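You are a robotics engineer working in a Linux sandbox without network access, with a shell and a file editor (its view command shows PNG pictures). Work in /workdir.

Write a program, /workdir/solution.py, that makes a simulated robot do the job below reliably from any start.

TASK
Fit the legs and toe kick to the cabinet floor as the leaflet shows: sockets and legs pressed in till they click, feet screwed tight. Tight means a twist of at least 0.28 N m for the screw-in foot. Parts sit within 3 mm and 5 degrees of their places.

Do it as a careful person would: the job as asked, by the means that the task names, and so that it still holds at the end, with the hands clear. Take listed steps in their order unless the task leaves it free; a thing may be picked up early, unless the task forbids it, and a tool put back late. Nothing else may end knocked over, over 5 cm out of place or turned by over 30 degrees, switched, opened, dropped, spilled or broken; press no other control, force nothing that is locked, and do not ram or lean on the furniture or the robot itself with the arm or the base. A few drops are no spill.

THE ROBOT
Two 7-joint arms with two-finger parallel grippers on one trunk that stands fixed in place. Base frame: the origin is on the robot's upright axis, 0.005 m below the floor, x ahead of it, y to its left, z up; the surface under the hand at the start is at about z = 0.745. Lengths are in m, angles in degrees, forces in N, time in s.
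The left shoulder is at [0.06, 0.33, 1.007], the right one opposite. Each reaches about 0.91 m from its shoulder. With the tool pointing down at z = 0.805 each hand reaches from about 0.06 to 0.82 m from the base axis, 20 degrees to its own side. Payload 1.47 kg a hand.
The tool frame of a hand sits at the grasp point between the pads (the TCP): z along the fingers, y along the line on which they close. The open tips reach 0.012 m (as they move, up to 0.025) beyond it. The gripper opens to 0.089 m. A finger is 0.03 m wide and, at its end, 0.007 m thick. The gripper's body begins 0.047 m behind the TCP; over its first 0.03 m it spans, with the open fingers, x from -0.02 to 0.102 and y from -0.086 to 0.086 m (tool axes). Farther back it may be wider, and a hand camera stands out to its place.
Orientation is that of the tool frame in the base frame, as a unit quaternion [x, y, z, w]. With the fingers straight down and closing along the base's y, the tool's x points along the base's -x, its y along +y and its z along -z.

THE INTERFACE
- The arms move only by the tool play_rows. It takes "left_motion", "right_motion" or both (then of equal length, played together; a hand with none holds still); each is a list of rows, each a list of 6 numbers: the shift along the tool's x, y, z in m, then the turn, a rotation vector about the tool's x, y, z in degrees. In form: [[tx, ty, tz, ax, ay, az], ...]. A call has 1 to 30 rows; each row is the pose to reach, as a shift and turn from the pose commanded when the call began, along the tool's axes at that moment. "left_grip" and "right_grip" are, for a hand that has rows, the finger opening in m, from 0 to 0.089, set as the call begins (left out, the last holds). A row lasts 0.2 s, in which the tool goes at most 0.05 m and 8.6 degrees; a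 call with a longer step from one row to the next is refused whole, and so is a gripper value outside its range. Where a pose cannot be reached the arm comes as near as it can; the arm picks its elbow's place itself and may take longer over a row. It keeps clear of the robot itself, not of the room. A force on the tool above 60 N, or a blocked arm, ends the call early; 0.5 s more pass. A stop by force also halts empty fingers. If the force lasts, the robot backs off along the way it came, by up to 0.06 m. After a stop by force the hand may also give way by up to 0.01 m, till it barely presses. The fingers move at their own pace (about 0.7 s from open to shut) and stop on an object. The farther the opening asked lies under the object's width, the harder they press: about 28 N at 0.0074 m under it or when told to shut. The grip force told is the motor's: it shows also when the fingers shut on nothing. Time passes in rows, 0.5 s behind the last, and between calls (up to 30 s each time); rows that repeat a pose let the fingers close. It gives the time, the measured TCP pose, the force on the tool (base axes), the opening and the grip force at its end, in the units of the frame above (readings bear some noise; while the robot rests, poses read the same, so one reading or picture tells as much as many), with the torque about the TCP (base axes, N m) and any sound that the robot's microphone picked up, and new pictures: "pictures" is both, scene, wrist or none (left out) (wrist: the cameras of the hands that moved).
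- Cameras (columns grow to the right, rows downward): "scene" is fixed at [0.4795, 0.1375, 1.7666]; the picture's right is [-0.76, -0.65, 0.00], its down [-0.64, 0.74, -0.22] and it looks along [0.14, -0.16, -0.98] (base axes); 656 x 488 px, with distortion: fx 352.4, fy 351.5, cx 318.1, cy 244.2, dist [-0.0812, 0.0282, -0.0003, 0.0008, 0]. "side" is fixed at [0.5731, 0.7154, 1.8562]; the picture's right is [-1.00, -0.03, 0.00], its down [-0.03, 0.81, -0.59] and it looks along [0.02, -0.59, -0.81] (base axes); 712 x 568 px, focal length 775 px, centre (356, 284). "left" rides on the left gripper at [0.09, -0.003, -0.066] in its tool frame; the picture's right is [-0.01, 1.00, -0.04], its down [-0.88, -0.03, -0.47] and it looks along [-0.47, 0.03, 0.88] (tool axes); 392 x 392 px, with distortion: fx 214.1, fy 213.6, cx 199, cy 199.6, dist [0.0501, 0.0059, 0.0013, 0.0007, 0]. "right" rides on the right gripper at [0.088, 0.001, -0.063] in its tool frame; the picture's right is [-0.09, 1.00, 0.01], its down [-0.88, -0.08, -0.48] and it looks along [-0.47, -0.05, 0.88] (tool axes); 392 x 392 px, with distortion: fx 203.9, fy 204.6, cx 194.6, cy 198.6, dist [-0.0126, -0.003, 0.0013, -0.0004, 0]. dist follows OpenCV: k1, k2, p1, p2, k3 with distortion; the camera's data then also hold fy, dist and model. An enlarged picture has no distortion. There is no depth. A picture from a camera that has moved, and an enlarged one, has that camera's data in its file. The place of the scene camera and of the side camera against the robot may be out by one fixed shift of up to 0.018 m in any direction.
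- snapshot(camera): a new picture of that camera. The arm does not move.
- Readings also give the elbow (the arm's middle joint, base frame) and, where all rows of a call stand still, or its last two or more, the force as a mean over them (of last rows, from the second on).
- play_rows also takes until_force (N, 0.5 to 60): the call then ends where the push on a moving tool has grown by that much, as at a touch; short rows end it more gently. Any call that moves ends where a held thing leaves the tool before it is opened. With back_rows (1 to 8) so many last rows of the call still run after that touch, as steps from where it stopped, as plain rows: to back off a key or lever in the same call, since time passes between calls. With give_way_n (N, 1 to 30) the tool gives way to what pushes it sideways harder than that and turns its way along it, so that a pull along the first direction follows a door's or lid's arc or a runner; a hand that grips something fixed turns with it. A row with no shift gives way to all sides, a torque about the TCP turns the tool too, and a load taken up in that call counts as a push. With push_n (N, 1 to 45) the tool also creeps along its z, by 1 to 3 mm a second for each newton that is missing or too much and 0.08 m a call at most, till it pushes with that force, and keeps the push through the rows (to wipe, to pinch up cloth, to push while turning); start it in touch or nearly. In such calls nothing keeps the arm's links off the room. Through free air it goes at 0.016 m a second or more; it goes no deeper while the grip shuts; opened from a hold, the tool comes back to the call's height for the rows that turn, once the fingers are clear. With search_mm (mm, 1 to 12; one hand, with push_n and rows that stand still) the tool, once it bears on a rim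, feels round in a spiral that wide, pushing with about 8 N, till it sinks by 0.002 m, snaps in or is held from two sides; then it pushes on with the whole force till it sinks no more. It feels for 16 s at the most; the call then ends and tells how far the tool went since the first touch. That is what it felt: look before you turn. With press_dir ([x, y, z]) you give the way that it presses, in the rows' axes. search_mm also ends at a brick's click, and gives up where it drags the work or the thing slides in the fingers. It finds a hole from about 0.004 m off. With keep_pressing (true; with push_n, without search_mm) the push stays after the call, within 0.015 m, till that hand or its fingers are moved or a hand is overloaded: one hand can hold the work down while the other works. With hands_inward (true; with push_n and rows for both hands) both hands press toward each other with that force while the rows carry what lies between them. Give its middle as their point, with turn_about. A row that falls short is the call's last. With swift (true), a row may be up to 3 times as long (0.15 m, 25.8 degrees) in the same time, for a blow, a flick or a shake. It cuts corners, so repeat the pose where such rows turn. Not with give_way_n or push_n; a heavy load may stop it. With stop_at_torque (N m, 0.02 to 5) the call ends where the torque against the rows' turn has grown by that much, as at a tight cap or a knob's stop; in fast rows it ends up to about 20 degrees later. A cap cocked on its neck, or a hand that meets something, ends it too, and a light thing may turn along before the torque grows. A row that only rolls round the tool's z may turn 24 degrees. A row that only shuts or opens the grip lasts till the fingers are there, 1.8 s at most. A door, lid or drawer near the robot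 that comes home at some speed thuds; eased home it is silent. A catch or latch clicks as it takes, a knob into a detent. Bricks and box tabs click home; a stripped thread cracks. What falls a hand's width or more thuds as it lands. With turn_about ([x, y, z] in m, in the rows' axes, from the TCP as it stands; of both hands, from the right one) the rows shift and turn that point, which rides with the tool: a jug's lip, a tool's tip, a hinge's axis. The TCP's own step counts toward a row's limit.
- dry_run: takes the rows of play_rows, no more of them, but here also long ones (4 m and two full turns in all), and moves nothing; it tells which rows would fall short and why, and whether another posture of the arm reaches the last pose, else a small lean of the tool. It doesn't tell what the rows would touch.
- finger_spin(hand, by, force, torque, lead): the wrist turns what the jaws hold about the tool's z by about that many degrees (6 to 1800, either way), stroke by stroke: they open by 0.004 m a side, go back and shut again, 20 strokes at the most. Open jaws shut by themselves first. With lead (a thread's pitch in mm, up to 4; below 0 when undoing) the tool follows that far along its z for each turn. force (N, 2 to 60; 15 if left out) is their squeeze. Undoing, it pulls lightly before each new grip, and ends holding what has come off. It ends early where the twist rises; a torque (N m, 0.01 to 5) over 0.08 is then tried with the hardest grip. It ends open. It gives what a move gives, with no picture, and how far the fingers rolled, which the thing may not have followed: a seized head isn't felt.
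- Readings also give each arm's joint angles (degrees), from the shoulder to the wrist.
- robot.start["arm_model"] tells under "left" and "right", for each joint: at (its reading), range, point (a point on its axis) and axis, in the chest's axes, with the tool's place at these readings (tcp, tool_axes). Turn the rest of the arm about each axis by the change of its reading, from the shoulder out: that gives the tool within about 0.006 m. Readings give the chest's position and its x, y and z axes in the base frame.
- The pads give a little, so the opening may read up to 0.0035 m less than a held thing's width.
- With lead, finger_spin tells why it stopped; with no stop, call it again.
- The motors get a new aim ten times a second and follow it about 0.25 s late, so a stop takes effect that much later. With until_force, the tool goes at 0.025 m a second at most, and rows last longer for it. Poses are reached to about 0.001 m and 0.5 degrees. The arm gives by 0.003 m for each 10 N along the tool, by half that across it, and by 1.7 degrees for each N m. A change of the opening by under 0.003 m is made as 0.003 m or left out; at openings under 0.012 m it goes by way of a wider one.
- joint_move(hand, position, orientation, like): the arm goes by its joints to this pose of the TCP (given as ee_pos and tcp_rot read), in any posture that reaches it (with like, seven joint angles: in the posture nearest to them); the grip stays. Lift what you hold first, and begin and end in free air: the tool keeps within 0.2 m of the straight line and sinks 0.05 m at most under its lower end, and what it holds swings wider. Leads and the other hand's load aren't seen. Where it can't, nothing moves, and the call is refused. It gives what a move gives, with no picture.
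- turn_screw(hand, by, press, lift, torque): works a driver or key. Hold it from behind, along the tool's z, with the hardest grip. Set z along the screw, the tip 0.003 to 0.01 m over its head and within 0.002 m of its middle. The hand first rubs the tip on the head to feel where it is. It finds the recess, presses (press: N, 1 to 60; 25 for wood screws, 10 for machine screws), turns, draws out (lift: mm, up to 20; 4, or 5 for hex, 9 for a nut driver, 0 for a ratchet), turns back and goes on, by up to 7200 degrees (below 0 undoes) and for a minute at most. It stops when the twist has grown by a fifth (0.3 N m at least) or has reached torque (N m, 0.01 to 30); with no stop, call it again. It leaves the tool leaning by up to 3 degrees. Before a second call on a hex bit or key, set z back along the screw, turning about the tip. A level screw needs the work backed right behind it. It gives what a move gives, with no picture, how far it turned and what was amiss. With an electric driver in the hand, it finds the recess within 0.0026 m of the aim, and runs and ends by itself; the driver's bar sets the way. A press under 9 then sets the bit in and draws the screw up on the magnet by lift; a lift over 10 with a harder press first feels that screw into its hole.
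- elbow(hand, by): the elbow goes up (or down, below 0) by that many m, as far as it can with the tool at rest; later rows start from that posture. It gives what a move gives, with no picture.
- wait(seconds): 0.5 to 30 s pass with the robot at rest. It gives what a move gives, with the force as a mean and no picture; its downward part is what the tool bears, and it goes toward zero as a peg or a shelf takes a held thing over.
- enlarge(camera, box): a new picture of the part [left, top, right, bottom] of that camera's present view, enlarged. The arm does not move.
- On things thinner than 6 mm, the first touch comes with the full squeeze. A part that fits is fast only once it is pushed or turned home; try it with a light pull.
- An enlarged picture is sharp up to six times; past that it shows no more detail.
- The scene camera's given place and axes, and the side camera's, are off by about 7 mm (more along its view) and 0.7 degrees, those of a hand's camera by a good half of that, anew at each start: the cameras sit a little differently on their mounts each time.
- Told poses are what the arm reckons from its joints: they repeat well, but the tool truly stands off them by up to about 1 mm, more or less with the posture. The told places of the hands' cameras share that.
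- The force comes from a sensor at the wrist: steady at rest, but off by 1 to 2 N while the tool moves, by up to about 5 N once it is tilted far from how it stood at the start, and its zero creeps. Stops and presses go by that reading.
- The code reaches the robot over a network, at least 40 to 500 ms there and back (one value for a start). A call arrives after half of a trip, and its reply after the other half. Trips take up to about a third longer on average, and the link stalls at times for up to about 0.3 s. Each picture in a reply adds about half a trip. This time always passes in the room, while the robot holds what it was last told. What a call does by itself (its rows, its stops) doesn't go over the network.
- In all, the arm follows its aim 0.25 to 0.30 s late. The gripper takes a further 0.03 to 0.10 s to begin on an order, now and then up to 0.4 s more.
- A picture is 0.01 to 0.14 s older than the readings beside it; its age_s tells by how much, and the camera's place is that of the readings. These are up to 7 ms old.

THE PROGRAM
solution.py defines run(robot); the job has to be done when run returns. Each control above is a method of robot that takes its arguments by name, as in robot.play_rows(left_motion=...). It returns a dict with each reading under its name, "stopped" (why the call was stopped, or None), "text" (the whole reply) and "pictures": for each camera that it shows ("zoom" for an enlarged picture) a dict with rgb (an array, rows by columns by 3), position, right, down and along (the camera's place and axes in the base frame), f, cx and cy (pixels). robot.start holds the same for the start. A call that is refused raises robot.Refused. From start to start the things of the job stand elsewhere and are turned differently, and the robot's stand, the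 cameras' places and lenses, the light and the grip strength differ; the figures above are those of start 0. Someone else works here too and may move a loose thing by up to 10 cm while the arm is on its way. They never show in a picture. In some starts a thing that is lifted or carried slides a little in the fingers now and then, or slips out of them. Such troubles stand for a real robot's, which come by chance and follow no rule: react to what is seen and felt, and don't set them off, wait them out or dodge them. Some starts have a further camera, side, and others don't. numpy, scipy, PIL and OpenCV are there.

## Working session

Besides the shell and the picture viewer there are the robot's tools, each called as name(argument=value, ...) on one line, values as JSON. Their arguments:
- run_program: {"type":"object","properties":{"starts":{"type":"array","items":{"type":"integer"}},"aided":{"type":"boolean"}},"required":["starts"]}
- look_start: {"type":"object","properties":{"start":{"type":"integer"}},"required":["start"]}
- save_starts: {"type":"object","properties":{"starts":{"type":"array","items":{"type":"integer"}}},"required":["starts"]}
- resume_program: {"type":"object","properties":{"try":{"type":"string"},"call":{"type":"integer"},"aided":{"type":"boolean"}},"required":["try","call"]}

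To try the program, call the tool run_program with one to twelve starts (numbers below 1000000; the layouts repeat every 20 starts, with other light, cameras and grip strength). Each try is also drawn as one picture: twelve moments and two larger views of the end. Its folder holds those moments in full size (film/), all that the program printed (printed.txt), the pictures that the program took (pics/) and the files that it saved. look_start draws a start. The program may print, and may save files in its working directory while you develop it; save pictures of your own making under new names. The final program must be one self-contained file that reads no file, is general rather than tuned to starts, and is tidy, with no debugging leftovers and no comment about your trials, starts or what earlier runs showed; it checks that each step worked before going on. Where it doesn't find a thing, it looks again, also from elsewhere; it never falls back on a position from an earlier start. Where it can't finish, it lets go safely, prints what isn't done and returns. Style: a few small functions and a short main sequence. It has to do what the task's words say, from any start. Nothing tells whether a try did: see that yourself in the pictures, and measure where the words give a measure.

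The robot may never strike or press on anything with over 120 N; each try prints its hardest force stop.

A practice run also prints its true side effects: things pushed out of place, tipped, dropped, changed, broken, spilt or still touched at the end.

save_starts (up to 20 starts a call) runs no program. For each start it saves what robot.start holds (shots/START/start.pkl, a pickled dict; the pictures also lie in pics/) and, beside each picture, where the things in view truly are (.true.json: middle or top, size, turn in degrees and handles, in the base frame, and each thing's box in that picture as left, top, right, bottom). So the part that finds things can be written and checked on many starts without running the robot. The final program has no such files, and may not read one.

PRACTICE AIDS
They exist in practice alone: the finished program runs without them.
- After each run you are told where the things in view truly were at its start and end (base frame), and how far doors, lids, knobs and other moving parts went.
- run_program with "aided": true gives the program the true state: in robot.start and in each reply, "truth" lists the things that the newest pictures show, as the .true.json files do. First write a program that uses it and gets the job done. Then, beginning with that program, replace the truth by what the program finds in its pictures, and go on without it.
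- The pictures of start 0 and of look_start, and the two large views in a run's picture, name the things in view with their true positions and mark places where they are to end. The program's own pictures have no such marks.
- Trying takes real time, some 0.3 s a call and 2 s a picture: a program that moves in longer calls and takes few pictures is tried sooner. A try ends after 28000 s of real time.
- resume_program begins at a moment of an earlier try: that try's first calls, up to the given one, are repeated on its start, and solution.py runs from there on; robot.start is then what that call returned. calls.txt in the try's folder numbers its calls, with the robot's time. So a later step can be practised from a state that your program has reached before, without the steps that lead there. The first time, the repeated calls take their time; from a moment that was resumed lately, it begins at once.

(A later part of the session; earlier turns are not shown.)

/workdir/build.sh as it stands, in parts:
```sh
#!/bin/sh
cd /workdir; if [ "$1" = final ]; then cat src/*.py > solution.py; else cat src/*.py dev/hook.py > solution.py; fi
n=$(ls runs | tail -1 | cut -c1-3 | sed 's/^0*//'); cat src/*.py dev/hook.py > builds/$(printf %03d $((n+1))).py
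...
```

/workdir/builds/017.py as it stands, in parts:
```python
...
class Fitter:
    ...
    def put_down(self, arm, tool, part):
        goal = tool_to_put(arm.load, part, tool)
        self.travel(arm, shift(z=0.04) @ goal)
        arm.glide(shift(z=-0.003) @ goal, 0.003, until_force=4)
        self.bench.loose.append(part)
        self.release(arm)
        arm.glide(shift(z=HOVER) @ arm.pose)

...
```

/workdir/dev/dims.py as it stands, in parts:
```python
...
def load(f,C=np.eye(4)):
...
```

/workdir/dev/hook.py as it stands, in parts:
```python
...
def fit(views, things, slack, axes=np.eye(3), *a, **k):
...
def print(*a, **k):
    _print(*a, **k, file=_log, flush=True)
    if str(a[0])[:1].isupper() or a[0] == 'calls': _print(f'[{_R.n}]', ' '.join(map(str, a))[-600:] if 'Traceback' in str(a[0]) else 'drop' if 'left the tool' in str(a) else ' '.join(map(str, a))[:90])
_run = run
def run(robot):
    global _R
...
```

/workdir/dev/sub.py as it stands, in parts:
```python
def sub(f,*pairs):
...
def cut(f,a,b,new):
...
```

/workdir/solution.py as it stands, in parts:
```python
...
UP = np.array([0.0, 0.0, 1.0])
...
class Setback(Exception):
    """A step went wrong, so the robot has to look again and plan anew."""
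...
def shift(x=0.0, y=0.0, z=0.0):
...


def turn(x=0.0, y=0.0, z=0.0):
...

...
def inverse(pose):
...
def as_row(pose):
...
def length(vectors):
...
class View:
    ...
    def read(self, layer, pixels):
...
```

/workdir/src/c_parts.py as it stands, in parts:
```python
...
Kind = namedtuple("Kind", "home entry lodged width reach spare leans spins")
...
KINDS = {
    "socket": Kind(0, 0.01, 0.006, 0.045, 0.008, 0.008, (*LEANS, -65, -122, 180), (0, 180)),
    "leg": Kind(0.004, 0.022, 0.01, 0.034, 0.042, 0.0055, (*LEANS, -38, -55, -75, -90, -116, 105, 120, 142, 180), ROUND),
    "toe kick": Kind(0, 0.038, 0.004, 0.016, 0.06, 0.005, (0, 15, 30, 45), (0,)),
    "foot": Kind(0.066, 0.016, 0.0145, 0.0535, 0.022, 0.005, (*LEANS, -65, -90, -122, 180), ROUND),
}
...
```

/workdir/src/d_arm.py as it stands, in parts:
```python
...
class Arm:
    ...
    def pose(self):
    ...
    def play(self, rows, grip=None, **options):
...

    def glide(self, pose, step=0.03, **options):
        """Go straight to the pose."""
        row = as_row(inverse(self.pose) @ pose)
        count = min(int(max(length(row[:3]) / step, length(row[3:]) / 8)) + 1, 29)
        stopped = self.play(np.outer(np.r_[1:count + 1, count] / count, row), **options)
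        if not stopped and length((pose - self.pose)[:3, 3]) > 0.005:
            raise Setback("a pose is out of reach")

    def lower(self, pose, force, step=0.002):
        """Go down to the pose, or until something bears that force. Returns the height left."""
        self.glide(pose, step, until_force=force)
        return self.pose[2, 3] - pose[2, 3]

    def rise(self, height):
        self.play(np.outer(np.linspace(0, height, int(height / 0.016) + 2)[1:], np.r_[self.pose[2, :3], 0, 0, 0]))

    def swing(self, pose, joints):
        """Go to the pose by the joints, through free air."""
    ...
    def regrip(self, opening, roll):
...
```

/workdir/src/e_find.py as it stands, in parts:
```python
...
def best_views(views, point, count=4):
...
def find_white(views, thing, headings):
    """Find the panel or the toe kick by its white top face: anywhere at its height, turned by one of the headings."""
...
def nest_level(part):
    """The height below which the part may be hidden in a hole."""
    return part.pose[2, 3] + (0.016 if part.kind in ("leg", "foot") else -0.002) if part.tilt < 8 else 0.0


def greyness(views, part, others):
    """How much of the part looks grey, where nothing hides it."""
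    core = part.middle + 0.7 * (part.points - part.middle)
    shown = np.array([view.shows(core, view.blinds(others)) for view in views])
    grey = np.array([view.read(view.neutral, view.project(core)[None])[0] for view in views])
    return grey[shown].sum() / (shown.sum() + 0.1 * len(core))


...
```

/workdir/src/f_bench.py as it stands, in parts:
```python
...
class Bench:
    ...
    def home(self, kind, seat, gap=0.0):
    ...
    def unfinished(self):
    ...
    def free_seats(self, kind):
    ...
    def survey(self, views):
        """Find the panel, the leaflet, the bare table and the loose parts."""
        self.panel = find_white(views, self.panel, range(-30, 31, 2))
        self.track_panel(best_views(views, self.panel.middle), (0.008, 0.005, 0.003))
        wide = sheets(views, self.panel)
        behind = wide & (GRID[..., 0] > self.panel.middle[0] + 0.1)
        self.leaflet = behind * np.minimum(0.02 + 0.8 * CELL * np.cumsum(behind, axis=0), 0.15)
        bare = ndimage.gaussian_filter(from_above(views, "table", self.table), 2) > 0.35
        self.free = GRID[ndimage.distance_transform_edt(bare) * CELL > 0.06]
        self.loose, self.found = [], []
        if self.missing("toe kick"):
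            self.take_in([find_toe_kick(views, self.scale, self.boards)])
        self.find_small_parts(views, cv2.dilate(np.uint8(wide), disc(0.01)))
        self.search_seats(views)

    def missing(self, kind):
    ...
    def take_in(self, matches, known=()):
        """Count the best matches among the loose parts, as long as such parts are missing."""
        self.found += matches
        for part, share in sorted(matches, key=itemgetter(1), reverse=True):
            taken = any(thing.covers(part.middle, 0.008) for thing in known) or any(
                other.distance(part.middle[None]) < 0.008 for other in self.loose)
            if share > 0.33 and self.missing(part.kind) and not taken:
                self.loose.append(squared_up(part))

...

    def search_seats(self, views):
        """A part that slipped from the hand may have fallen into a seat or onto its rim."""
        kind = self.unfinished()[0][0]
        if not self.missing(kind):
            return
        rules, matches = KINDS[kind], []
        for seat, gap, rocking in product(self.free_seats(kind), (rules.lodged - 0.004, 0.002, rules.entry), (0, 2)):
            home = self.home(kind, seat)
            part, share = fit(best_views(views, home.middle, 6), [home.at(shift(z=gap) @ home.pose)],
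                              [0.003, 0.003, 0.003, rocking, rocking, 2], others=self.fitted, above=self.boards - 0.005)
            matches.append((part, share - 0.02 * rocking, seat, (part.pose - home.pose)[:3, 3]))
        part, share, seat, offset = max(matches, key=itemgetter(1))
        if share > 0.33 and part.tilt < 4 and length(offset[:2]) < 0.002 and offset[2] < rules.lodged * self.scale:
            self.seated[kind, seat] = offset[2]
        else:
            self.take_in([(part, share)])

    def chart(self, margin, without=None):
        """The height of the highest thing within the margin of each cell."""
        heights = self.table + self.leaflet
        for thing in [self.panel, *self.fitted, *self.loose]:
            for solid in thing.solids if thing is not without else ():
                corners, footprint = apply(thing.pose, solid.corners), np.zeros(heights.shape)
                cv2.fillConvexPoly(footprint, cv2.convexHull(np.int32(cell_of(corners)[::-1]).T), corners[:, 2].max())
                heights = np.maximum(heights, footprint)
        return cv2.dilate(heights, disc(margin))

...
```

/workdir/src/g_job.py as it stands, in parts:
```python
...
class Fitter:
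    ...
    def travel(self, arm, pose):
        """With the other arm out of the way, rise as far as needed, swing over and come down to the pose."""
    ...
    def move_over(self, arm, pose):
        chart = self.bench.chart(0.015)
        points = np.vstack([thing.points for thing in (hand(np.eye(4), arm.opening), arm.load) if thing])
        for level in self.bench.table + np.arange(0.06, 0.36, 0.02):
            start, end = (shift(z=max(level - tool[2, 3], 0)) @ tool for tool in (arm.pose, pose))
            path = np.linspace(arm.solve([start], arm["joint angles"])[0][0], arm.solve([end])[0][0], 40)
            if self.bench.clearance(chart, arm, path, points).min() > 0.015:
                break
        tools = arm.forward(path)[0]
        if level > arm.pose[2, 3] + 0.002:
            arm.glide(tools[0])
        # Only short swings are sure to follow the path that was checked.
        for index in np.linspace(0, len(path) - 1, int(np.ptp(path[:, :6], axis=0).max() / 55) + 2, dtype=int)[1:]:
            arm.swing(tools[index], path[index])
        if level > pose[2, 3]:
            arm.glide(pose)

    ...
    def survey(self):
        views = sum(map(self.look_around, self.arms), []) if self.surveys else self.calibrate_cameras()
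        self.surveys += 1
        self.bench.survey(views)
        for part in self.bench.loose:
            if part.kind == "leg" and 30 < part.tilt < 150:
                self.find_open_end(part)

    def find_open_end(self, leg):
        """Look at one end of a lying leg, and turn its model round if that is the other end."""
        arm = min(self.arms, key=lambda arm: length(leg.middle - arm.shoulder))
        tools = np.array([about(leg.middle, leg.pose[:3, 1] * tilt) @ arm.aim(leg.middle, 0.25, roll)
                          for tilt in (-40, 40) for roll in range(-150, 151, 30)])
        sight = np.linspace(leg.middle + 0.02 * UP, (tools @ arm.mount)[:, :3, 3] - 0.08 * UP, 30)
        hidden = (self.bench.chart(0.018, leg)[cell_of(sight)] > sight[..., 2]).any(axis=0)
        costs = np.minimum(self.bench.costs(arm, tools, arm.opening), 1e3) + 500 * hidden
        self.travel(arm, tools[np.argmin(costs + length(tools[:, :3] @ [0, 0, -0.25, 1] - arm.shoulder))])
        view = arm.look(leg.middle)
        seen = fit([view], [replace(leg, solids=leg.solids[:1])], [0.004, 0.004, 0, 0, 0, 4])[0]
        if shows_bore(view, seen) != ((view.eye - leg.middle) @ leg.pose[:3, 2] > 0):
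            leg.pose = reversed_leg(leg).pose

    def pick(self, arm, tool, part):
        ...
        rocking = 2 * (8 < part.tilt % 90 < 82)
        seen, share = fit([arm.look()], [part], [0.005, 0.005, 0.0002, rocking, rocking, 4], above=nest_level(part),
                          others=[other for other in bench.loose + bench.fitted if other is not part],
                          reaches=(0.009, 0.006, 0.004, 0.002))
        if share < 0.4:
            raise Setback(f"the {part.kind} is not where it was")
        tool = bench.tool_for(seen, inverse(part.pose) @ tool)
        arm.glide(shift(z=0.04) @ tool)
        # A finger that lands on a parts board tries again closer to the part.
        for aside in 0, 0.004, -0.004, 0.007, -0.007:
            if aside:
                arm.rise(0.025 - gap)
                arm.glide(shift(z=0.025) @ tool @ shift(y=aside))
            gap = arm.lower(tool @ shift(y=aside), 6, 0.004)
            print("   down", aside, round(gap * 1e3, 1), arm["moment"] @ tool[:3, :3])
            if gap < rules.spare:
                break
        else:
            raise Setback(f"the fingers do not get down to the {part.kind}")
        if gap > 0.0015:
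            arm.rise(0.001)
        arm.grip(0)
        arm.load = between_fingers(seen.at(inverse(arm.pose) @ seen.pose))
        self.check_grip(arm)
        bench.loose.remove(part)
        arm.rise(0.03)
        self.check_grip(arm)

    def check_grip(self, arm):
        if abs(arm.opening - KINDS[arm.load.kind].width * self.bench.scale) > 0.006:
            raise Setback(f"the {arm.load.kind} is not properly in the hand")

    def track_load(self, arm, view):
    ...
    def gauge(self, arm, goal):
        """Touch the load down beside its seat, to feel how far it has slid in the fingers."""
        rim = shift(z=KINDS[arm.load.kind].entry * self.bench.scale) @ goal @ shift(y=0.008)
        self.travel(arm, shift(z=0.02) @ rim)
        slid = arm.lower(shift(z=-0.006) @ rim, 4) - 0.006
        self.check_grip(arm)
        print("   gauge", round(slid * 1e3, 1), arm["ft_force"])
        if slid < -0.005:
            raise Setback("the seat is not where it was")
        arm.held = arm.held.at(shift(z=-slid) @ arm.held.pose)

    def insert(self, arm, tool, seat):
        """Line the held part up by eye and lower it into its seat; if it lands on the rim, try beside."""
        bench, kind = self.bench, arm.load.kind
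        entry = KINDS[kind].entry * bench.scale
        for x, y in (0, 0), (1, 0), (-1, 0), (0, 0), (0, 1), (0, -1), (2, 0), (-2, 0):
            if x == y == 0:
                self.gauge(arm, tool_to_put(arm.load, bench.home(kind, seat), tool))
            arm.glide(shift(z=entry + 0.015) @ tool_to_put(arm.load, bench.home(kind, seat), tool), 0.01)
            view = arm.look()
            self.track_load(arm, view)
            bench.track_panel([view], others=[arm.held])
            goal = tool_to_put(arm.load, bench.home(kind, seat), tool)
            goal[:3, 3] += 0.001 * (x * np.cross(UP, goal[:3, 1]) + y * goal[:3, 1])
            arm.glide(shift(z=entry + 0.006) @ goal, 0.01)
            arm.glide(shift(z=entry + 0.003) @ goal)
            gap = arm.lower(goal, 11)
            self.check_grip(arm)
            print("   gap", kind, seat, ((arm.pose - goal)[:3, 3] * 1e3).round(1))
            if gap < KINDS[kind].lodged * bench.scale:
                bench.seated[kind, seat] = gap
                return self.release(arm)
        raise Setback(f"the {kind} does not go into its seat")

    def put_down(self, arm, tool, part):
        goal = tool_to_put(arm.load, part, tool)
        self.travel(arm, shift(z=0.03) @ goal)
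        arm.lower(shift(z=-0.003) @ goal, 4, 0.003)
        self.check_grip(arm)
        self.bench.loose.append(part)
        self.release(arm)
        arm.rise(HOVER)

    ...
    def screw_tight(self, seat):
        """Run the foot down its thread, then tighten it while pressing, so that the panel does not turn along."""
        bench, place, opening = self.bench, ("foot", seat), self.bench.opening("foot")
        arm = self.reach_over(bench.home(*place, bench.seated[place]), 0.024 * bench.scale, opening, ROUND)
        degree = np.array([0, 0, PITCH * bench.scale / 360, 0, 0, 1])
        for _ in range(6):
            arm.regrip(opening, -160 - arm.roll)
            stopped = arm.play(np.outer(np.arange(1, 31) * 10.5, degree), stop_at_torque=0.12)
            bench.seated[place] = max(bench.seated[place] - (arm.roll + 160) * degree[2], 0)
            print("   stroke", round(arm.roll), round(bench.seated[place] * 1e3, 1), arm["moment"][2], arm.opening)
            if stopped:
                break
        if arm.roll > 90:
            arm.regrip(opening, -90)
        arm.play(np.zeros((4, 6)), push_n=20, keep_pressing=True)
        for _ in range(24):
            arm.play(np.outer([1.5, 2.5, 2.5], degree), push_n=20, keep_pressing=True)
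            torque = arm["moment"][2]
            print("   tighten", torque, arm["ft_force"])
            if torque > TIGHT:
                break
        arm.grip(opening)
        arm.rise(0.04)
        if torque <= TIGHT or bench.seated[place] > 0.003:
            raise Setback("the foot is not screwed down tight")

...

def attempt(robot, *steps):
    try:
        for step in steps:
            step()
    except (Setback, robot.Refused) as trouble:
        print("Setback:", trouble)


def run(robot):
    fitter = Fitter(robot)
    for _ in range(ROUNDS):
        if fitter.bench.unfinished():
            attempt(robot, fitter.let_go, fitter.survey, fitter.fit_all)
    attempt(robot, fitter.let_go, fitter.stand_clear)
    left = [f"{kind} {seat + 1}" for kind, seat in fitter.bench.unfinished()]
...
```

```bash
cd /workdir && python3 - <<'E'
import sys; sys.path[:0]=['dev']
from sub import *
sub('src/e_find.py','for view in views])\n    grey =','for view in views], bool)\n    grey =')
sub('src/c_parts.py','Kind(0.066, 0.016, 0.0145,','Kind(0.066, 0.016, 0.0137,')
cut('src/d_arm.py','    def glide(','    def lower(','''    def glide(self, pose, step=0.03, **options):
        """Go straight to the pose."""
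        for _ in range(2):
            row = as_row(inverse(self.pose) @ pose)
            count = min(int(max(length(row[:3]) / step, length(row[3:]) / 8)) + 1, 29)
            stopped = self.play(np.outer(np.r_[1:count + 1, count] / count, row), **options)
            if stopped or length((pose - self.pose)[:3, 3]) < 0.005:
                return
        raise Setback("a pose is out of reach")

''')
sub('src/d_arm.py','''    def rise(self''','''    def touching_side(self):
        """After a touch from above: 1 or -1, the side along the tool's y on which the hand bears."""
        before = self["moment"]
        self.glide(shift(z=-0.003) @ self.pose)
        print("   side", np.cross(UP, self["moment"] - before) @ self.pose[:3, 1], self["ft_force"])
        return np.sign(np.cross(UP, self["moment"] - before) @ self.pose[:3, 1])

    def rise(self''')
sub('src/f_bench.py','''        self.panel = find_white(views''','''        self.seated, self.loose = dict.fromkeys(self.fast, 0), []
        self.panel = find_white(views''','''        self.loose, self.found = [], []\n''','','''        self.found += matches\n''','')
cut('src/f_bench.py','    def search_seats','    def chart','''    def search_seats(self, views):
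        """A part that slipped from the hand, or could not be made fast, may be in a seat or on its rim."""
        kind = self.unfinished()[0][0]
        rules, seats = KINDS[kind], self.free_seats(kind) if self.missing(kind) else []
        guesses = [self.home(kind, seat, gap) for seat in seats for gap in (rules.lodged - 0.004, 0.002, rules.entry)]
        matches = [fit(best_views(views, guess.middle, 6), [guess], [0.003, 0.003, 0.003, rocking, rocking, 2],
                       others=self.fitted, above=self.boards - 0.005) for guess in guesses for rocking in (0, 2)]
        self.take_in(sorted(matches, key=lambda match: match[1] - 0.005 * match[0].tilt)[-1:])

    def settle(self):
        """Count a loose part as seated if it stands upright in a free seat."""
        for part in list(self.loose):
            for seat in self.free_seats(part.kind):
                offset = (part.pose - self.home(part.kind, seat).pose)[:3, 3]
                if part.tilt < 6 and length(offset[:2]) < 0.003 and abs(offset[2]) < KINDS[part.kind].lodged:
                    self.seated[part.kind, seat] = offset[2]
                    self.loose.remove(part)

''')
sub('src/g_job.py','''        for index in np.linspace(0, len(path) - 1, int(np.ptp(path[:, :6], axis=0).max() / 55) + 2, dtype=int)[1:]:
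            arm.swing(tools[index], path[index])
''','''        for index in np.linspace(0, len(path) - 1, int(np.ptp(path[:, :6], axis=0).max() / 55) + 2, dtype=int):
            if index or np.abs(path[0] - arm["joint angles"]).max() > 12:
                arm.swing(tools[index], path[index])
''','''            if part.kind == "leg" and 30 < part.tilt < 150:
                self.find_open_end(part)
''','''            if part.kind == "leg":
                self.find_open_end(part)
        self.bench.settle()
''','"""Look at one end of a lying leg,','"""Look at one end of a leg,',
'''                          for tilt in (-40, 40) for roll in range(-150, 151, 30)])
''','''                          for tilt in (-40, 0, 40) for roll in range(-150, 151, 30)
                          if abs(turn(*leg.pose[:3, 1] * tilt)[:3, 2] @ leg.pose[:3, 2]) > 0.55])
''',
'''        seen = fit([view], [replace(leg, solids=leg.solids[:1])], [0.004, 0.004, 0, 0, 0, 4])[0]
''','''        seen = fit([view], [replace(leg, solids=leg.solids[:1])], [0.004, 0.004, 0, 0, 0, 4], above=nest_level(leg))[0]
''',
'self.travel(arm, shift(z=0.02) @ rim)\n        slid = arm.lower(shift(z=-0.006) @ rim, 4) - 0.006','self.travel(arm, shift(z=0.04) @ rim)\n        slid = arm.lower(shift(z=-0.006) @ rim, 4) - 0.006',
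'''            raise Setback("the seat is not where it was")
''','''            raise Setback("the seat is not where it was")
        if slid > 0.0015 and arm.load.kind == "foot":
            raise Setback("the foot has slid in the fingers and may be askew")
''','if gap < KINDS[kind].lodged * bench.scale:','if gap < KINDS[kind].lodged:',
'self.travel(arm, shift(z=0.03) @ goal)','self.travel(arm, shift(z=0.04) @ goal)',
'''    def check_grip(self, arm):
        if abs(arm.opening - KINDS[arm.load.kind].width * self.bench.scale) > 0.006:
            raise Setback(f"the {arm.load.kind} is not properly in the hand")
''','''    def check_grip(self, arm, kind=None):
        kind = kind or arm.load.kind
        if abs(arm.opening - KINDS[kind].width * self.bench.scale) > 0.006:
            raise Setback(f"the {kind} is not properly in the hand")
''','''            arm.regrip(opening, -160 - arm.roll)
''','''            arm.regrip(opening, -160 - arm.roll)
            self.check_grip(arm, "foot")
''','''    except (Setback, robot.Refused) as trouble:
        print("Setback:", trouble)''','''    except Exception as trouble:  # whatever it was, a hand may have to let go and look again
        print("Setback:", trouble)''','def attempt(robot, *steps)','def attempt(*steps)','attempt(robot, fitter','attempt(fitter')
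cut('src/g_job.py','        # A finger that lands on a parts board','        else:\n            raise Setback(f"the fingers do not','''        for _ in range(7):
            gap = arm.lower(tool, 6, 0.004)
            print("   down", 0, round(gap * 1e3, 1))
            if gap < rules.spare:
                break
            # A finger that lands on something beside the part moves off it, and nudges the part along.
            tool = tool @ shift(y=-0.0045 * arm.touching_side())
            arm.rise(0.005)
            arm.glide(shift(z=gap + 0.002) @ tool, 0.002, until_force=6)
''')
sub('src/e_find.py','''    return part.pose[2, 3] + (0.016 if part.kind in ("leg", "foot") else -0.002) if part.tilt < 8 else 0.0''',
'''    upright = part.tilt < 8 or part.kind == "leg" and part.tilt > 172
    return (part.bottom + {"socket": 0.008, "toe kick": -0.002}.get(part.kind, 0.016)) * upright''')
sub('dev/hook.py','''_run = run
''','''def attempt(*steps):
    try:
        for step in steps: step()
    except (Setback, _R.Refused) as trouble: print("Setback:", trouble)
    except Exception: print(_tb.format_exc())
_run = run
''')
E
grep -n "found" dev/t2.py | head -3; ./build.sh; python3 -c "import ast;ast.parse(open('solution.py').read())"
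```

```text
5:    t0=time.time(); B.survey(V); sh={id(p):x for p,x in B.found}; out=[]; ims=[]; T=[dict(t) for t in T if t['name'] in N]; low=1
7:        x=max(x for q,x in B.found if length(q.middle-p.middle)<1e-6); t=min(T,key=lambda t:length(t['centre']-p.middle)); d=length((t['centre']-p.middle)[:2])
13:            p,x=min(B.found,key=lambda f:length(f[0].middle-c)); out.append(f"MISS {N[t['name']]}{t['tilt']} {c} near {p.kind}{p.tilt:.0f} {length(p.middle-c)*1e3:.0f}mm {x:.2f}"); ims+=[label(crop(v,[p],size=170,at=c),s) for v in (best_views(V,c)*4)[:4]]
```

run_program(starts=[23,31,33,34,35,36,37,38,39,22], aided=true)

```text
start 23: the program ran to its end; ended at 1253 s after 636 calls; force stops 0; side effects: none; picture: runs/020_start23/film.png
truly, at the start (base frame, m): cabinet floor panel middle [0.441, 0.01, 0.739], turned -92.0 degrees; toe kick middle [0.653, -0.017, 0.795], turned 81.0 degrees; leg socket middle [0.508, 0.345, 0.76], turned 104.0 degrees; leg socket middle [0.534, 0.244, 0.76], turned 104.0 degrees; leg socket middle [0.421, 0.323, 0.76], turned 104.0 degrees; leg socket middle [0.371, 0.212, 0.748], turned 90.0 degrees; cabinet leg middle [0.535, -0.252, 0.773], turned 130.0 degrees; cabinet leg middle [0.46, -0.445, 0.747], turned 168.0 degrees; cabinet leg middle [0.691, -0.394, 0.747], turned 84.0 degrees; cabinet leg middle [0.599, -0.34, 0.773], turned 164.0 degrees; screw-in foot middle [0.376, -0.258, 0.755], turned -47.0 degrees; screw-in foot middle [0.38, -0.349, 0.755], turned -61.0 degrees; screw-in foot middle [0.464, -0.255, 0.755], turned -61.0 degrees; screw-in foot middle [0.532, -0.413, 0.749], turned -11.0 degrees; leg parts board middle [0.476, -0.299, 0.741], turned -88.0 degrees; toe kick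 parts board middle [0.658, -0.011, 0.748], turned -99.0 degrees
truly, at the end (base frame, m): cabinet floor panel middle [0.438, 0.007, 0.739], turned -92.0 degrees; toe kick middle [0.491, 0.006, 0.791], turned -92.0 degrees; leg socket middle [0.354, -0.078, 0.756], turned 88.0 degrees; leg socket middle [0.481, 0.094, 0.756], turned 88.0 degrees; leg socket middle [0.475, -0.082, 0.756], turned 88.0 degrees; leg socket middle [0.361, 0.099, 0.756], turned 88.0 degrees; cabinet leg middle [0.481, 0.094, 0.792], turned 162.0 degrees; cabinet leg middle [0.361, 0.099, 0.792], turned -42.0 degrees; cabinet leg middle [0.475, -0.082, 0.792], turned 58.0 degrees; cabinet leg middle [0.354, -0.078, 0.792], turned -153.0 degrees; screw-in foot middle [0.354, -0.078, 0.834], turned -165.0 degrees; screw-in foot middle [0.361, 0.099, 0.834], turned -40.0 degrees; screw-in foot middle [0.475, -0.082, 0.834], turned -179.0 degrees; screw-in foot middle [0.481, 0.094, 0.834], turned -87.0 degrees; leg parts board middle [0.475, -0.3, 0.741], turned -88.0 degrees
[506] Setback: the foot has slid in the fingers and may be askew
[551] Setback: the foot has slid in the fingers and may be askew
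[636] All parts are fitted.
[636] calls 636 sim 1253.3 real 1536 cpu 101

start 31: the program ran to its end; ended at 1066 s after 526 calls; force stops 0; side effects: none; picture: runs/020_start31/film.png
truly, at the start (base frame, m): cabinet floor panel middle [0.445, 0.014, 0.749], turned -99.0 degrees; toe kick middle [0.657, 0.052, 0.802], turned -103.0 degrees; leg socket middle [0.537, 0.338, 0.769], turned 80.0 degrees; leg socket middle [0.519, 0.238, 0.769], turned 80.0 degrees; leg socket middle [0.372, 0.381, 0.757], turned 119.0 degrees; leg socket middle [0.433, 0.253, 0.769], turned 80.0 degrees; cabinet leg middle [0.533, -0.204, 0.782], turned 97.0 degrees; cabinet leg middle [0.519, -0.29, 0.782], turned -116.0 degrees; cabinet leg middle [0.712, -0.241, 0.756], turned -11.0 degrees; cabinet leg middle [0.683, -0.364, 0.756], turned -101.0 degrees; screw-in foot middle [0.381, -0.178, 0.764], turned 23.0 degrees; screw-in foot middle [0.367, -0.265, 0.764], turned 28.0 degrees; screw-in foot middle [0.466, -0.192, 0.764], turned 9.0 degrees; screw-in foot middle [0.517, -0.397, 0.758], turned 61.0 degrees; leg parts board middle [0.468, -0.237, 0.751], turned -100.0 degrees; leg socket parts board middle [0.485, 0.296, 0.751], turned -100.0 degrees
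truly, at the end (base frame, m): cabinet floor panel middle [0.446, 0.013, 0.749], turned -100.0 degrees; toe kick middle [0.497, 0.005, 0.798], turned -100.0 degrees; leg socket middle [0.354, -0.057, 0.765], turned -99.0 degrees; leg socket middle [0.5, 0.091, 0.765], turned 80.0 degrees; leg socket middle [0.469, -0.078, 0.765], turned 80.0 degrees; leg socket middle [0.384, 0.112, 0.765], turned 81.0 degrees; cabinet leg middle [0.384, 0.112, 0.799], turned 126.0 degrees; cabinet leg middle [0.5, 0.091, 0.799], turned -70.0 degrees; cabinet leg middle [0.354, -0.057, 0.799], turned 36.0 degrees; cabinet leg middle [0.469, -0.078, 0.799], turned -55.0 degrees; screw-in foot middle [0.354, -0.057, 0.84], turned 9.0 degrees; screw-in foot middle [0.5, 0.091, 0.84], turned 41.0 degrees; screw-in foot middle [0.469, -0.078, 0.84], turned 23.0 degrees; screw-in foot middle [0.384, 0.112, 0.84], turned 106.0 degrees; leg socket parts board middle [0.485, 0.296, 0.751], turned -100.0 degrees
[173] Setback: the leg is not where it was
[526] All parts are fitted.
[526] calls 526 sim 1066.3 real 1310 cpu 105

start 33: the program ran to its end; ended at 1082 s after 571 calls; force stops 0; side effects: none; picture: runs/020_start33/film.png
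truly, at the start (base frame, m): cabinet floor panel middle [0.418, 0.091, 0.756], turned -93.0 degrees; toe kick middle [0.632, 0.116, 0.815], turned -102.0 degrees; leg socket middle [0.542, 0.446, 0.778], turned 93.0 degrees; leg socket middle [0.548, 0.335, 0.778], turned 93.0 degrees; leg socket middle [0.351, 0.459, 0.766], turned -28.0 degrees; leg socket middle [0.452, 0.329, 0.778], turned 93.0 degrees; cabinet leg middle [0.521, -0.122, 0.792], turned 116.0 degrees; cabinet leg middle [0.516, -0.218, 0.792], turned -4.0 degrees; cabinet leg middle [0.647, -0.204, 0.764], turned 101.0 degrees; cabinet leg middle [0.674, -0.131, 0.764], turned -69.0 degrees; screw-in foot middle [0.352, -0.113, 0.773], turned -179.0 degrees; screw-in foot middle [0.347, -0.21, 0.773], turned 111.0 degrees; screw-in foot middle [0.446, -0.118, 0.773], turned 120.0 degrees; screw-in foot middle [0.465, -0.333, 0.767], turned 126.0 degrees; leg parts board middle [0.455, -0.167, 0.758], turned -93.0 degrees; leg socket parts board middle [0.497, 0.388, 0.758], turned -87.0 degrees
truly, at the end (base frame, m): cabinet floor panel middle [0.413, 0.092, 0.756], turned -93.0 degrees; toe kick middle [0.47, 0.088, 0.811], turned -93.0 degrees; leg socket middle [0.321, 0.003, 0.774], turned -93.0 degrees; leg socket middle [0.461, 0.184, 0.774], turned 87.0 degrees; leg socket middle [0.332, 0.191, 0.774], turned -93.0 degrees; leg socket middle [0.45, -0.005, 0.774], turned 87.0 degrees; cabinet leg middle [0.332, 0.191, 0.812], turned 145.0 degrees; cabinet leg middle [0.461, 0.184, 0.812], turned 37.0 degrees; cabinet leg middle [0.45, -0.005, 0.812], turned 30.0 degrees; cabinet leg middle [0.321, 0.003, 0.812], turned -58.0 degrees; screw-in foot middle [0.321, 0.003, 0.857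], turned -47.0 degrees; screw-in foot middle [0.461, 0.184, 0.857], turned -83.0 degrees; screw-in foot middle [0.45, -0.005, 0.857], turned -68.0 degrees; screw-in foot middle [0.332, 0.191, 0.857], turned -55.0 degrees; leg socket parts board middle [0.496, 0.388, 0.758], turned -87.0 degrees
[195] Setback: the leg is not properly in the hand
[571] All parts are fitted.
[571] calls 571 sim 1082.2 real 1405 cpu 125

start 34: the program ran to its end; ended at 1468 s after 755 calls; force stops 0; side effects: none; picture: runs/020_start34/film.png
truly, at the start (base frame, m): cabinet floor panel middle [0.469, 0.07, 0.758], turned -87.0 degrees; toe kick middle [0.664, 0.075, 0.814], turned -90.0 degrees; leg socket middle [0.553, 0.405, 0.779], turned 79.0 degrees; leg socket middle [0.531, 0.3, 0.779], turned 79.0 degrees; leg socket middle [0.355, 0.429, 0.767], turned -133.0 degrees; leg socket middle [0.364, 0.33, 0.767], turned -117.0 degrees; cabinet leg middle [0.582, -0.163, 0.793], turned 160.0 degrees; cabinet leg middle [0.49, -0.345, 0.766], turned 88.0 degrees; cabinet leg middle [0.732, -0.153, 0.766], turned -82.0 degrees; cabinet leg middle [0.747, -0.255, 0.766], turned 165.0 degrees; screw-in foot middle [0.419, -0.151, 0.774], turned 6.0 degrees; screw-in foot middle [0.413, -0.244, 0.774], turned -16.0 degrees; screw-in foot middle [0.51, -0.157, 0.774], turned -45.0 degrees; screw-in foot middle [0.608, -0.362, 0.768], turned 73.0 degrees; leg socket parts board middle [0.496, 0.362, 0.76], turned -101.0 degrees; leg parts board middle [0.517, -0.204, 0.76], turned -94.0 degrees
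truly, at the end (base frame, m): cabinet floor panel middle [0.466, 0.071, 0.758], turned -87.0 degrees; toe kick middle [0.52, 0.073, 0.81], turned -87.0 degrees; leg socket middle [0.379, 0.158, 0.775], turned -88.0 degrees; leg socket middle [0.503, 0.163, 0.775], turned -88.0 degrees; leg socket middle [0.387, -0.024, 0.775], turned 93.0 degrees; leg socket middle [0.511, -0.018, 0.775], turned -88.0 degrees; cabinet leg middle [0.379, 0.158, 0.812], turned -152.0 degrees; cabinet leg middle [0.387, -0.024, 0.812], turned 47.0 degrees; cabinet leg middle [0.503, 0.163, 0.812], turned -56.0 degrees; cabinet leg middle [0.511, -0.018, 0.812], turned -76.0 degrees; screw-in foot middle [0.387, -0.024, 0.855], turned 101.0 degrees; screw-in foot middle [0.503, 0.163, 0.855], turned 98.0 degrees; screw-in foot middle [0.511, -0.018, 0.855], turned 47.0 degrees; screw-in foot middle [0.608, -0.362, 0.768], turned 78.0 degrees; leg socket parts board middle [0.496, 0.362, 0.76], turned -102.0 degrees
[204] REFUSED 204 joint_move it found no way there; nothing moved
[208] Setback: it found no way there; nothing moved
[265] REFUSED 265 joint_move it found no way there; nothing moved
[270] Setback: it found no way there; nothing moved
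[322] REFUSED 322 joint_move it found no way there; nothing moved
[327] Setback: it found no way there; nothing moved
[674] Setback: the foot has slid in the fingers and may be askew
[700] Setback: the panel is not where it was
[723] OUT OF REACH 723
[724] OUT OF REACH 724
[724] Setback: a pose is out of reach
[726] OUT OF REACH 726
[748] OUT OF REACH 748
[749] OUT OF REACH 749
[749] Setback: a pose is out of reach
[751] OUT OF REACH 751
[755] Not done: foot 3
[755] calls 755 sim 1467.8 real 1744 cpu 196

start 35: the program ran to its end; ended at 1323 s after 589 calls; force stops 0; side effects: none; picture: runs/020_start35/film.png
truly, at the start (base frame, m): cabinet floor panel middle [0.408, -0.017, 0.744], turned -87.0 degrees; toe kick middle [0.601, 0.012, 0.795], turned -85.0 degrees; leg socket middle [0.451, 0.332, 0.764], turned 96.0 degrees; leg socket middle [0.461, 0.237, 0.764], turned 96.0 degrees; leg socket middle [0.368, 0.323, 0.764], turned 96.0 degrees; leg socket middle [0.378, 0.228, 0.764], turned 96.0 degrees; cabinet leg middle [0.502, -0.241, 0.776], turned -136.0 degrees; cabinet leg middle [0.457, -0.384, 0.752], turned -8.0 degrees; cabinet leg middle [0.675, -0.369, 0.752], turned -89.0 degrees; cabinet leg middle [0.652, -0.221, 0.752], turned 0.0 degrees; screw-in foot middle [0.357, -0.225, 0.759], turned -122.0 degrees; screw-in foot middle [0.348, -0.308, 0.759], turned 147.0 degrees; screw-in foot middle [0.438, -0.234, 0.759], turned -23.0 degrees; screw-in foot middle [0.429, -0.316, 0.759], turned -132.0 degrees; leg socket parts board middle [0.415, 0.28, 0.746], turned -84.0 degrees; leg parts board middle [0.442, -0.276, 0.746], turned -96.0 degrees
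truly, at the end (base frame, m): cabinet floor panel middle [0.42, -0.029, 0.744], turned -95.0 degrees; toe kick middle [0.469, -0.034, 0.792], turned -95.0 degrees; leg socket middle [0.449, -0.113, 0.76], turned 85.0 degrees; leg socket middle [0.464, 0.049, 0.76], turned 85.0 degrees; leg socket middle [0.339, -0.103, 0.76], turned -95.0 degrees; leg socket middle [0.354, 0.059, 0.76], turned 85.0 degrees; cabinet leg middle [0.354, 0.059, 0.793], turned -89.0 degrees; cabinet leg middle [0.339, -0.103, 0.793], turned 9.0 degrees; cabinet leg middle [0.464, 0.049, 0.793], turned 85.0 degrees; cabinet leg middle [0.449, -0.113, 0.793], turned 31.0 degrees; screw-in foot middle [0.339, -0.103, 0.831], turned -177.0 degrees; screw-in foot middle [0.464, 0.049, 0.831], turned 117.0 degrees; screw-in foot middle [0.449, -0.113, 0.831], turned -70.0 degrees; screw-in foot middle [0.354, 0.059, 0.831], turned -156.0 degrees; yellow cloth middle [0.601, 0.586, 0.759], its own corners [[0.501, 0.527, 0.737], [0.6, 0.562, 0.737], [0.724, 0.674, 0.737], [0.585, 0.526, 0.737]], 25% lying open; leg socket parts board middle [0.414, 0.279, 0.746], turned -84.0 degrees
[418] Setback: the foot has twisted in the hand
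[512] Setback: the foot has twisted in the hand
[589] All parts are fitted.
[589] calls 589 sim 1322.8 real 1520 cpu 100

start 36: the program ran to its end; ended at 942 s after 482 calls; force stops 0; side effects: none; picture: runs/020_start36/film.png
truly, at the start (base frame, m): cabinet floor panel middle [0.534, 0.124, 0.739], turned -90.0 degrees; toe kick middle [0.736, 0.078, 0.791], turned 87.0 degrees; leg socket middle [0.626, 0.442, 0.758], turned 90.0 degrees; leg socket middle [0.626, 0.343, 0.758], turned 90.0 degrees; leg socket middle [0.541, 0.442, 0.758], turned 90.0 degrees; leg socket middle [0.541, 0.344, 0.758], turned 90.0 degrees; cabinet leg middle [0.627, -0.139, 0.771], turned 154.0 degrees; cabinet leg middle [0.623, -0.224, 0.771], turned -20.0 degrees; cabinet leg middle [0.684, -0.141, 0.771], turned 145.0 degrees; cabinet leg middle [0.697, -0.315, 0.746], turned -28.0 degrees; screw-in foot middle [0.477, -0.133, 0.754], turned 18.0 degrees; screw-in foot middle [0.474, -0.218, 0.754], turned 40.0 degrees; screw-in foot middle [0.561, -0.136, 0.754], turned 82.0 degrees; screw-in foot middle [0.561, -0.338, 0.748], turned 102.0 degrees; leg parts board middle [0.568, -0.179, 0.74], turned -92.0 degrees; leg socket parts board middle [0.584, 0.393, 0.74], turned -90.0 degrees
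truly, at the end (base frame, m): cabinet floor panel middle [0.53, 0.127, 0.739], turned -90.0 degrees; toe kick middle [0.581, 0.127, 0.787], turned -90.0 degrees; leg socket middle [0.568, 0.044, 0.755], turned -90.0 degrees; leg socket middle [0.454, 0.21, 0.755], turned -90.0 degrees; leg socket middle [0.455, 0.043, 0.755], turned -90.0 degrees; leg socket middle [0.567, 0.211, 0.755], turned -90.0 degrees; cabinet leg middle [0.567, 0.211, 0.788], turned 179.0 degrees; cabinet leg middle [0.568, 0.044, 0.788], turned -10.0 degrees; cabinet leg middle [0.455, 0.043, 0.788], turned -179.0 degrees; cabinet leg middle [0.454, 0.21, 0.788], turned -23.0 degrees; screw-in foot middle [0.455, 0.043, 0.828], turned -87.0 degrees; screw-in foot middle [0.567, 0.211, 0.828], turned -35.0 degrees; screw-in foot middle [0.568, 0.044, 0.828], turned -20.0 degrees; screw-in foot middle [0.454, 0.21, 0.828], turned 53.0 degrees
[482] All parts are fitted.
[482] calls 482 sim 941.8 real 1170 cpu 81

start 37: the program ran to its end; ended at 972 s after 481 calls; force stops 0; side effects: none; picture: runs/020_start37/film.png
truly, at the start (base frame, m): cabinet floor panel middle [0.44, 0.148, 0.746], turned -88.0 degrees; toe kick middle [0.652, 0.115, 0.8], turned -79.0 degrees; leg socket middle [0.487, 0.48, 0.766], turned 102.0 degrees; leg socket middle [0.507, 0.38, 0.766], turned 102.0 degrees; leg socket middle [0.4, 0.462, 0.766], turned 102.0 degrees; leg socket middle [0.36, 0.346, 0.755], turned 102.0 degrees; cabinet leg middle [0.524, -0.032, 0.754], turned -29.0 degrees; cabinet leg middle [0.542, -0.213, 0.779], turned -57.0 degrees; cabinet leg middle [0.612, -0.133, 0.779], turned 34.0 degrees; cabinet leg middle [0.699, -0.121, 0.754], turned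 -84.0 degrees; screw-in foot middle [0.4, -0.106, 0.762], turned 116.0 degrees; screw-in foot middle [0.389, -0.193, 0.762], turned 27.0 degrees; screw-in foot middle [0.486, -0.117, 0.762], turned -179.0 degrees; screw-in foot middle [0.503, -0.297, 0.756], turned 105.0 degrees; leg socket parts board middle [0.454, 0.421, 0.748], turned -78.0 degrees; leg parts board middle [0.49, -0.162, 0.748], turned -97.0 degrees
truly, at the end (base frame, m): cabinet floor panel middle [0.438, 0.147, 0.746], turned -88.0 degrees; toe kick middle [0.489, 0.149, 0.796], turned -88.0 degrees; leg socket middle [0.479, 0.062, 0.763], turned -88.0 degrees; leg socket middle [0.474, 0.235, 0.763], turned 92.0 degrees; leg socket middle [0.362, 0.059, 0.763], turned -88.0 degrees; leg socket middle [0.357, 0.231, 0.763], turned 91.0 degrees; cabinet leg middle [0.362, 0.059, 0.797], turned 34.0 degrees; cabinet leg middle [0.357, 0.231, 0.797], turned -6.0 degrees; cabinet leg middle [0.474, 0.235, 0.797], turned 64.0 degrees; cabinet leg middle [0.479, 0.062, 0.797], turned 107.0 degrees; screw-in foot middle [0.479, 0.062, 0.838], turned -104.0 degrees; screw-in foot middle [0.474, 0.235, 0.838], turned -178.0 degrees; screw-in foot middle [0.362, 0.059, 0.838], turned -64.0 degrees; screw-in foot middle [0.357, 0.231, 0.838], turned -88.0 degrees; leg socket parts board middle [0.453, 0.421, 0.748], turned -78.0 degrees
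[481] All parts are fitted.
[481] calls 481 sim 971.9 real 1115 cpu 77

start 38: the program ran to its end; ended at 1045 s after 555 calls; force stops 0; side effects: none; picture: runs/020_start38/film.png
truly, at the start (base frame, m): cabinet floor panel middle [0.387, -0.054, 0.756], turned -97.0 degrees; toe kick middle [0.571, -0.073, 0.81], turned -101.0 degrees; leg socket middle [0.461, 0.304, 0.777], turned 89.0 degrees; leg socket middle [0.459, 0.202, 0.777], turned 89.0 degrees; leg socket middle [0.372, 0.306, 0.777], turned 89.0 degrees; leg socket middle [0.37, 0.204, 0.777], turned 89.0 degrees; cabinet leg middle [0.481, -0.285, 0.789], turned -50.0 degrees; cabinet leg middle [0.468, -0.373, 0.789], turned -46.0 degrees; cabinet leg middle [0.539, -0.294, 0.789], turned 7.0 degrees; cabinet leg middle [0.676, -0.311, 0.764], turned 112.0 degrees; screw-in foot middle [0.327, -0.262, 0.772], turned 86.0 degrees; screw-in foot middle [0.314, -0.349, 0.772], turned 149.0 degrees; screw-in foot middle [0.413, -0.275, 0.772], turned 141.0 degrees; screw-in foot middle [0.407, -0.484, 0.766], turned 53.0 degrees; leg parts board middle [0.416, -0.32, 0.758], turned -99.0 degrees; leg socket parts board middle [0.416, 0.254, 0.758], turned -91.0 degrees
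truly, at the end (base frame, m): cabinet floor panel middle [0.384, -0.057, 0.756], turned -97.0 degrees; toe kick middle [0.435, -0.063, 0.806], turned -98.0 degrees; leg socket middle [0.295, -0.132, 0.773], turned 83.0 degrees; leg socket middle [0.434, 0.024, 0.773], turned 82.0 degrees; leg socket middle [0.412, -0.148, 0.773], turned 83.0 degrees; leg socket middle [0.317, 0.04, 0.773], turned 83.0 degrees; cabinet leg middle [0.295, -0.132, 0.807], turned -17.0 degrees; cabinet leg middle [0.434, 0.024, 0.807], turned 9.0 degrees; cabinet leg middle [0.317, 0.04, 0.807], turned 59.0 degrees; cabinet leg middle [0.412, -0.148, 0.807], turned -151.0 degrees; screw-in foot middle [0.295, -0.132, 0.849], turned -171.0 degrees; screw-in foot middle [0.317, 0.04, 0.849], turned 43.0 degrees; screw-in foot middle [0.412, -0.148, 0.849], turned -100.0 degrees; screw-in foot middle [0.434, 0.024, 0.849], turned -129.0 degrees; leg parts board middle [0.416, -0.32, 0.758], turned -99.0 degrees; leg socket parts board middle [0.416, 0.254, 0.758], turned -91.0 degrees
[164] drop
[380] drop
[555] All parts are fitted.
[555] calls 555 sim 1044.7 real 1228 cpu 119

start 39: the program ran to its end; ended at 920 s after 503 calls; force stops 0; side effects: none; picture: runs/020_start39/film.png
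truly, at the start (base frame, m): cabinet floor panel middle [0.41, -0.008, 0.739], turned 83.0 degrees; toe kick middle [0.617, -0.016, 0.795], turned -83.0 degrees; leg socket middle [0.507, 0.289, 0.76], turned 81.0 degrees; leg socket middle [0.491, 0.185, 0.76], turned 81.0 degrees; leg socket middle [0.341, 0.324, 0.748], turned 150.0 degrees; leg socket middle [0.401, 0.199, 0.76], turned 81.0 degrees; cabinet leg middle [0.529, -0.192, 0.747], turned -16.0 degrees; cabinet leg middle [0.495, -0.465, 0.747], turned 46.0 degrees; cabinet leg middle [0.656, -0.282, 0.747], turned -80.0 degrees; cabinet leg middle [0.67, -0.395, 0.747], turned 175.0 degrees; screw-in foot middle [0.362, -0.269, 0.755], turned 34.0 degrees; screw-in foot middle [0.361, -0.359, 0.755], turned 167.0 degrees; screw-in foot middle [0.45, -0.27, 0.755], turned -110.0 degrees; screw-in foot middle [0.449, -0.36, 0.755], turned 51.0 degrees; leg socket parts board middle [0.454, 0.244, 0.741], turned -99.0 degrees; leg parts board middle [0.46, -0.315, 0.741], turned -91.0 degrees
truly, at the end (base frame, m): cabinet floor panel middle [0.408, -0.008, 0.739], turned 83.0 degrees; toe kick middle [0.355, -0.002, 0.791], turned 83.0 degrees; leg socket middle [0.499, 0.07, 0.756], turned -97.0 degrees; leg socket middle [0.477, -0.106, 0.756], turned 83.0 degrees; leg socket middle [0.357, -0.091, 0.756], turned 83.0 degrees; leg socket middle [0.379, 0.085, 0.756], turned 82.0 degrees; cabinet leg middle [0.477, -0.106, 0.792], turned 83.0 degrees; cabinet leg middle [0.357, -0.091, 0.792], turned 38.0 degrees; cabinet leg middle [0.379, 0.085, 0.792], turned 23.0 degrees; cabinet leg middle [0.499, 0.07, 0.792], turned 114.0 degrees; screw-in foot middle [0.357, -0.091, 0.834], turned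 -34.0 degrees; screw-in foot middle [0.499, 0.07, 0.834], turned 122.0 degrees; screw-in foot middle [0.477, -0.106, 0.834], turned 173.0 degrees; screw-in foot middle [0.379, 0.085, 0.834], turned 12.0 degrees; leg parts board middle [0.46, -0.315, 0.741], turned -91.0 degrees
[503] All parts are fitted.
[503] calls 503 sim 920.4 real 1090 cpu 71

start 22: the program ran to its end; ended at 1489 s after 658 calls; force stops 0; side effects: none; picture: runs/020_start22/film.png
truly, at the start (base frame, m): cabinet floor panel middle [0.389, -0.017, 0.758], turned -103.0 degrees; toe kick middle [0.584, -0.042, 0.809], turned -92.0 degrees; leg socket middle [0.426, 0.318, 0.777], turned 94.0 degrees; leg socket middle [0.433, 0.22, 0.777], turned 94.0 degrees; leg socket middle [0.342, 0.312, 0.777], turned 94.0 degrees; leg socket middle [0.349, 0.214, 0.777], turned 94.0 degrees; cabinet leg middle [0.478, -0.486, 0.765], turned 153.0 degrees; cabinet leg middle [0.384, -0.477, 0.765], turned 104.0 degrees; cabinet leg middle [0.631, -0.304, 0.765], turned -36.0 degrees; cabinet leg middle [0.589, -0.408, 0.765], turned 87.0 degrees; screw-in foot middle [0.324, -0.279, 0.773], turned 126.0 degrees; screw-in foot middle [0.325, -0.364, 0.773], turned 139.0 degrees; screw-in foot middle [0.404, -0.214, 0.767], turned -118.0 degrees; screw-in foot middle [0.407, -0.363, 0.773], turned 2.0 degrees; leg parts board middle [0.416, -0.321, 0.76], turned -90.0 degrees; toe kick parts board middle [0.599, -0.042, 0.766], turned -92.0 degrees
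truly, at the end (base frame, m): cabinet floor panel middle [0.385, -0.019, 0.758], turned -103.0 degrees; toe kick middle [0.434, -0.03, 0.805], turned -103.0 degrees; leg socket middle [0.293, -0.082, 0.774], turned 77.0 degrees; leg socket middle [0.44, 0.053, 0.774], turned 76.0 degrees; leg socket middle [0.403, -0.107, 0.774], turned 76.0 degrees; leg socket middle [0.331, 0.079, 0.774], turned 77.0 degrees; cabinet leg middle [0.403, -0.107, 0.807], turned 47.0 degrees; cabinet leg middle [0.44, 0.053, 0.807], turned 89.0 degrees; cabinet leg middle [0.293, -0.082, 0.807], turned 46.0 degrees; cabinet leg middle [0.331, 0.079, 0.807], turned 62.0 degrees; screw-in foot middle [0.293, -0.082, 0.846], turned -138.0 degrees; screw-in foot middle [0.44, 0.053, 0.846], turned -51.0 degrees; screw-in foot middle [0.331, 0.079, 0.846], turned 102.0 degrees; screw-in foot middle [0.403, -0.107, 0.846], turned 125.0 degrees; leg parts board middle [0.416, -0.32, 0.76], turned -90.0 degrees; yellow cloth middle [0.591, 0.54, 0.772], its own corners [[0.491, 0.482, 0.75], [0.59, 0.515, 0.75], [0.715, 0.626, 0.75], [0.574, 0.479, 0.75]], 25% lying open
[127] drop
[206] drop
[516] Setback: the foot has slid in the fingers and may be askew
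[658] All parts are fitted.
[658] calls 658 sim 1488.5 real 1702 cpu 130
```

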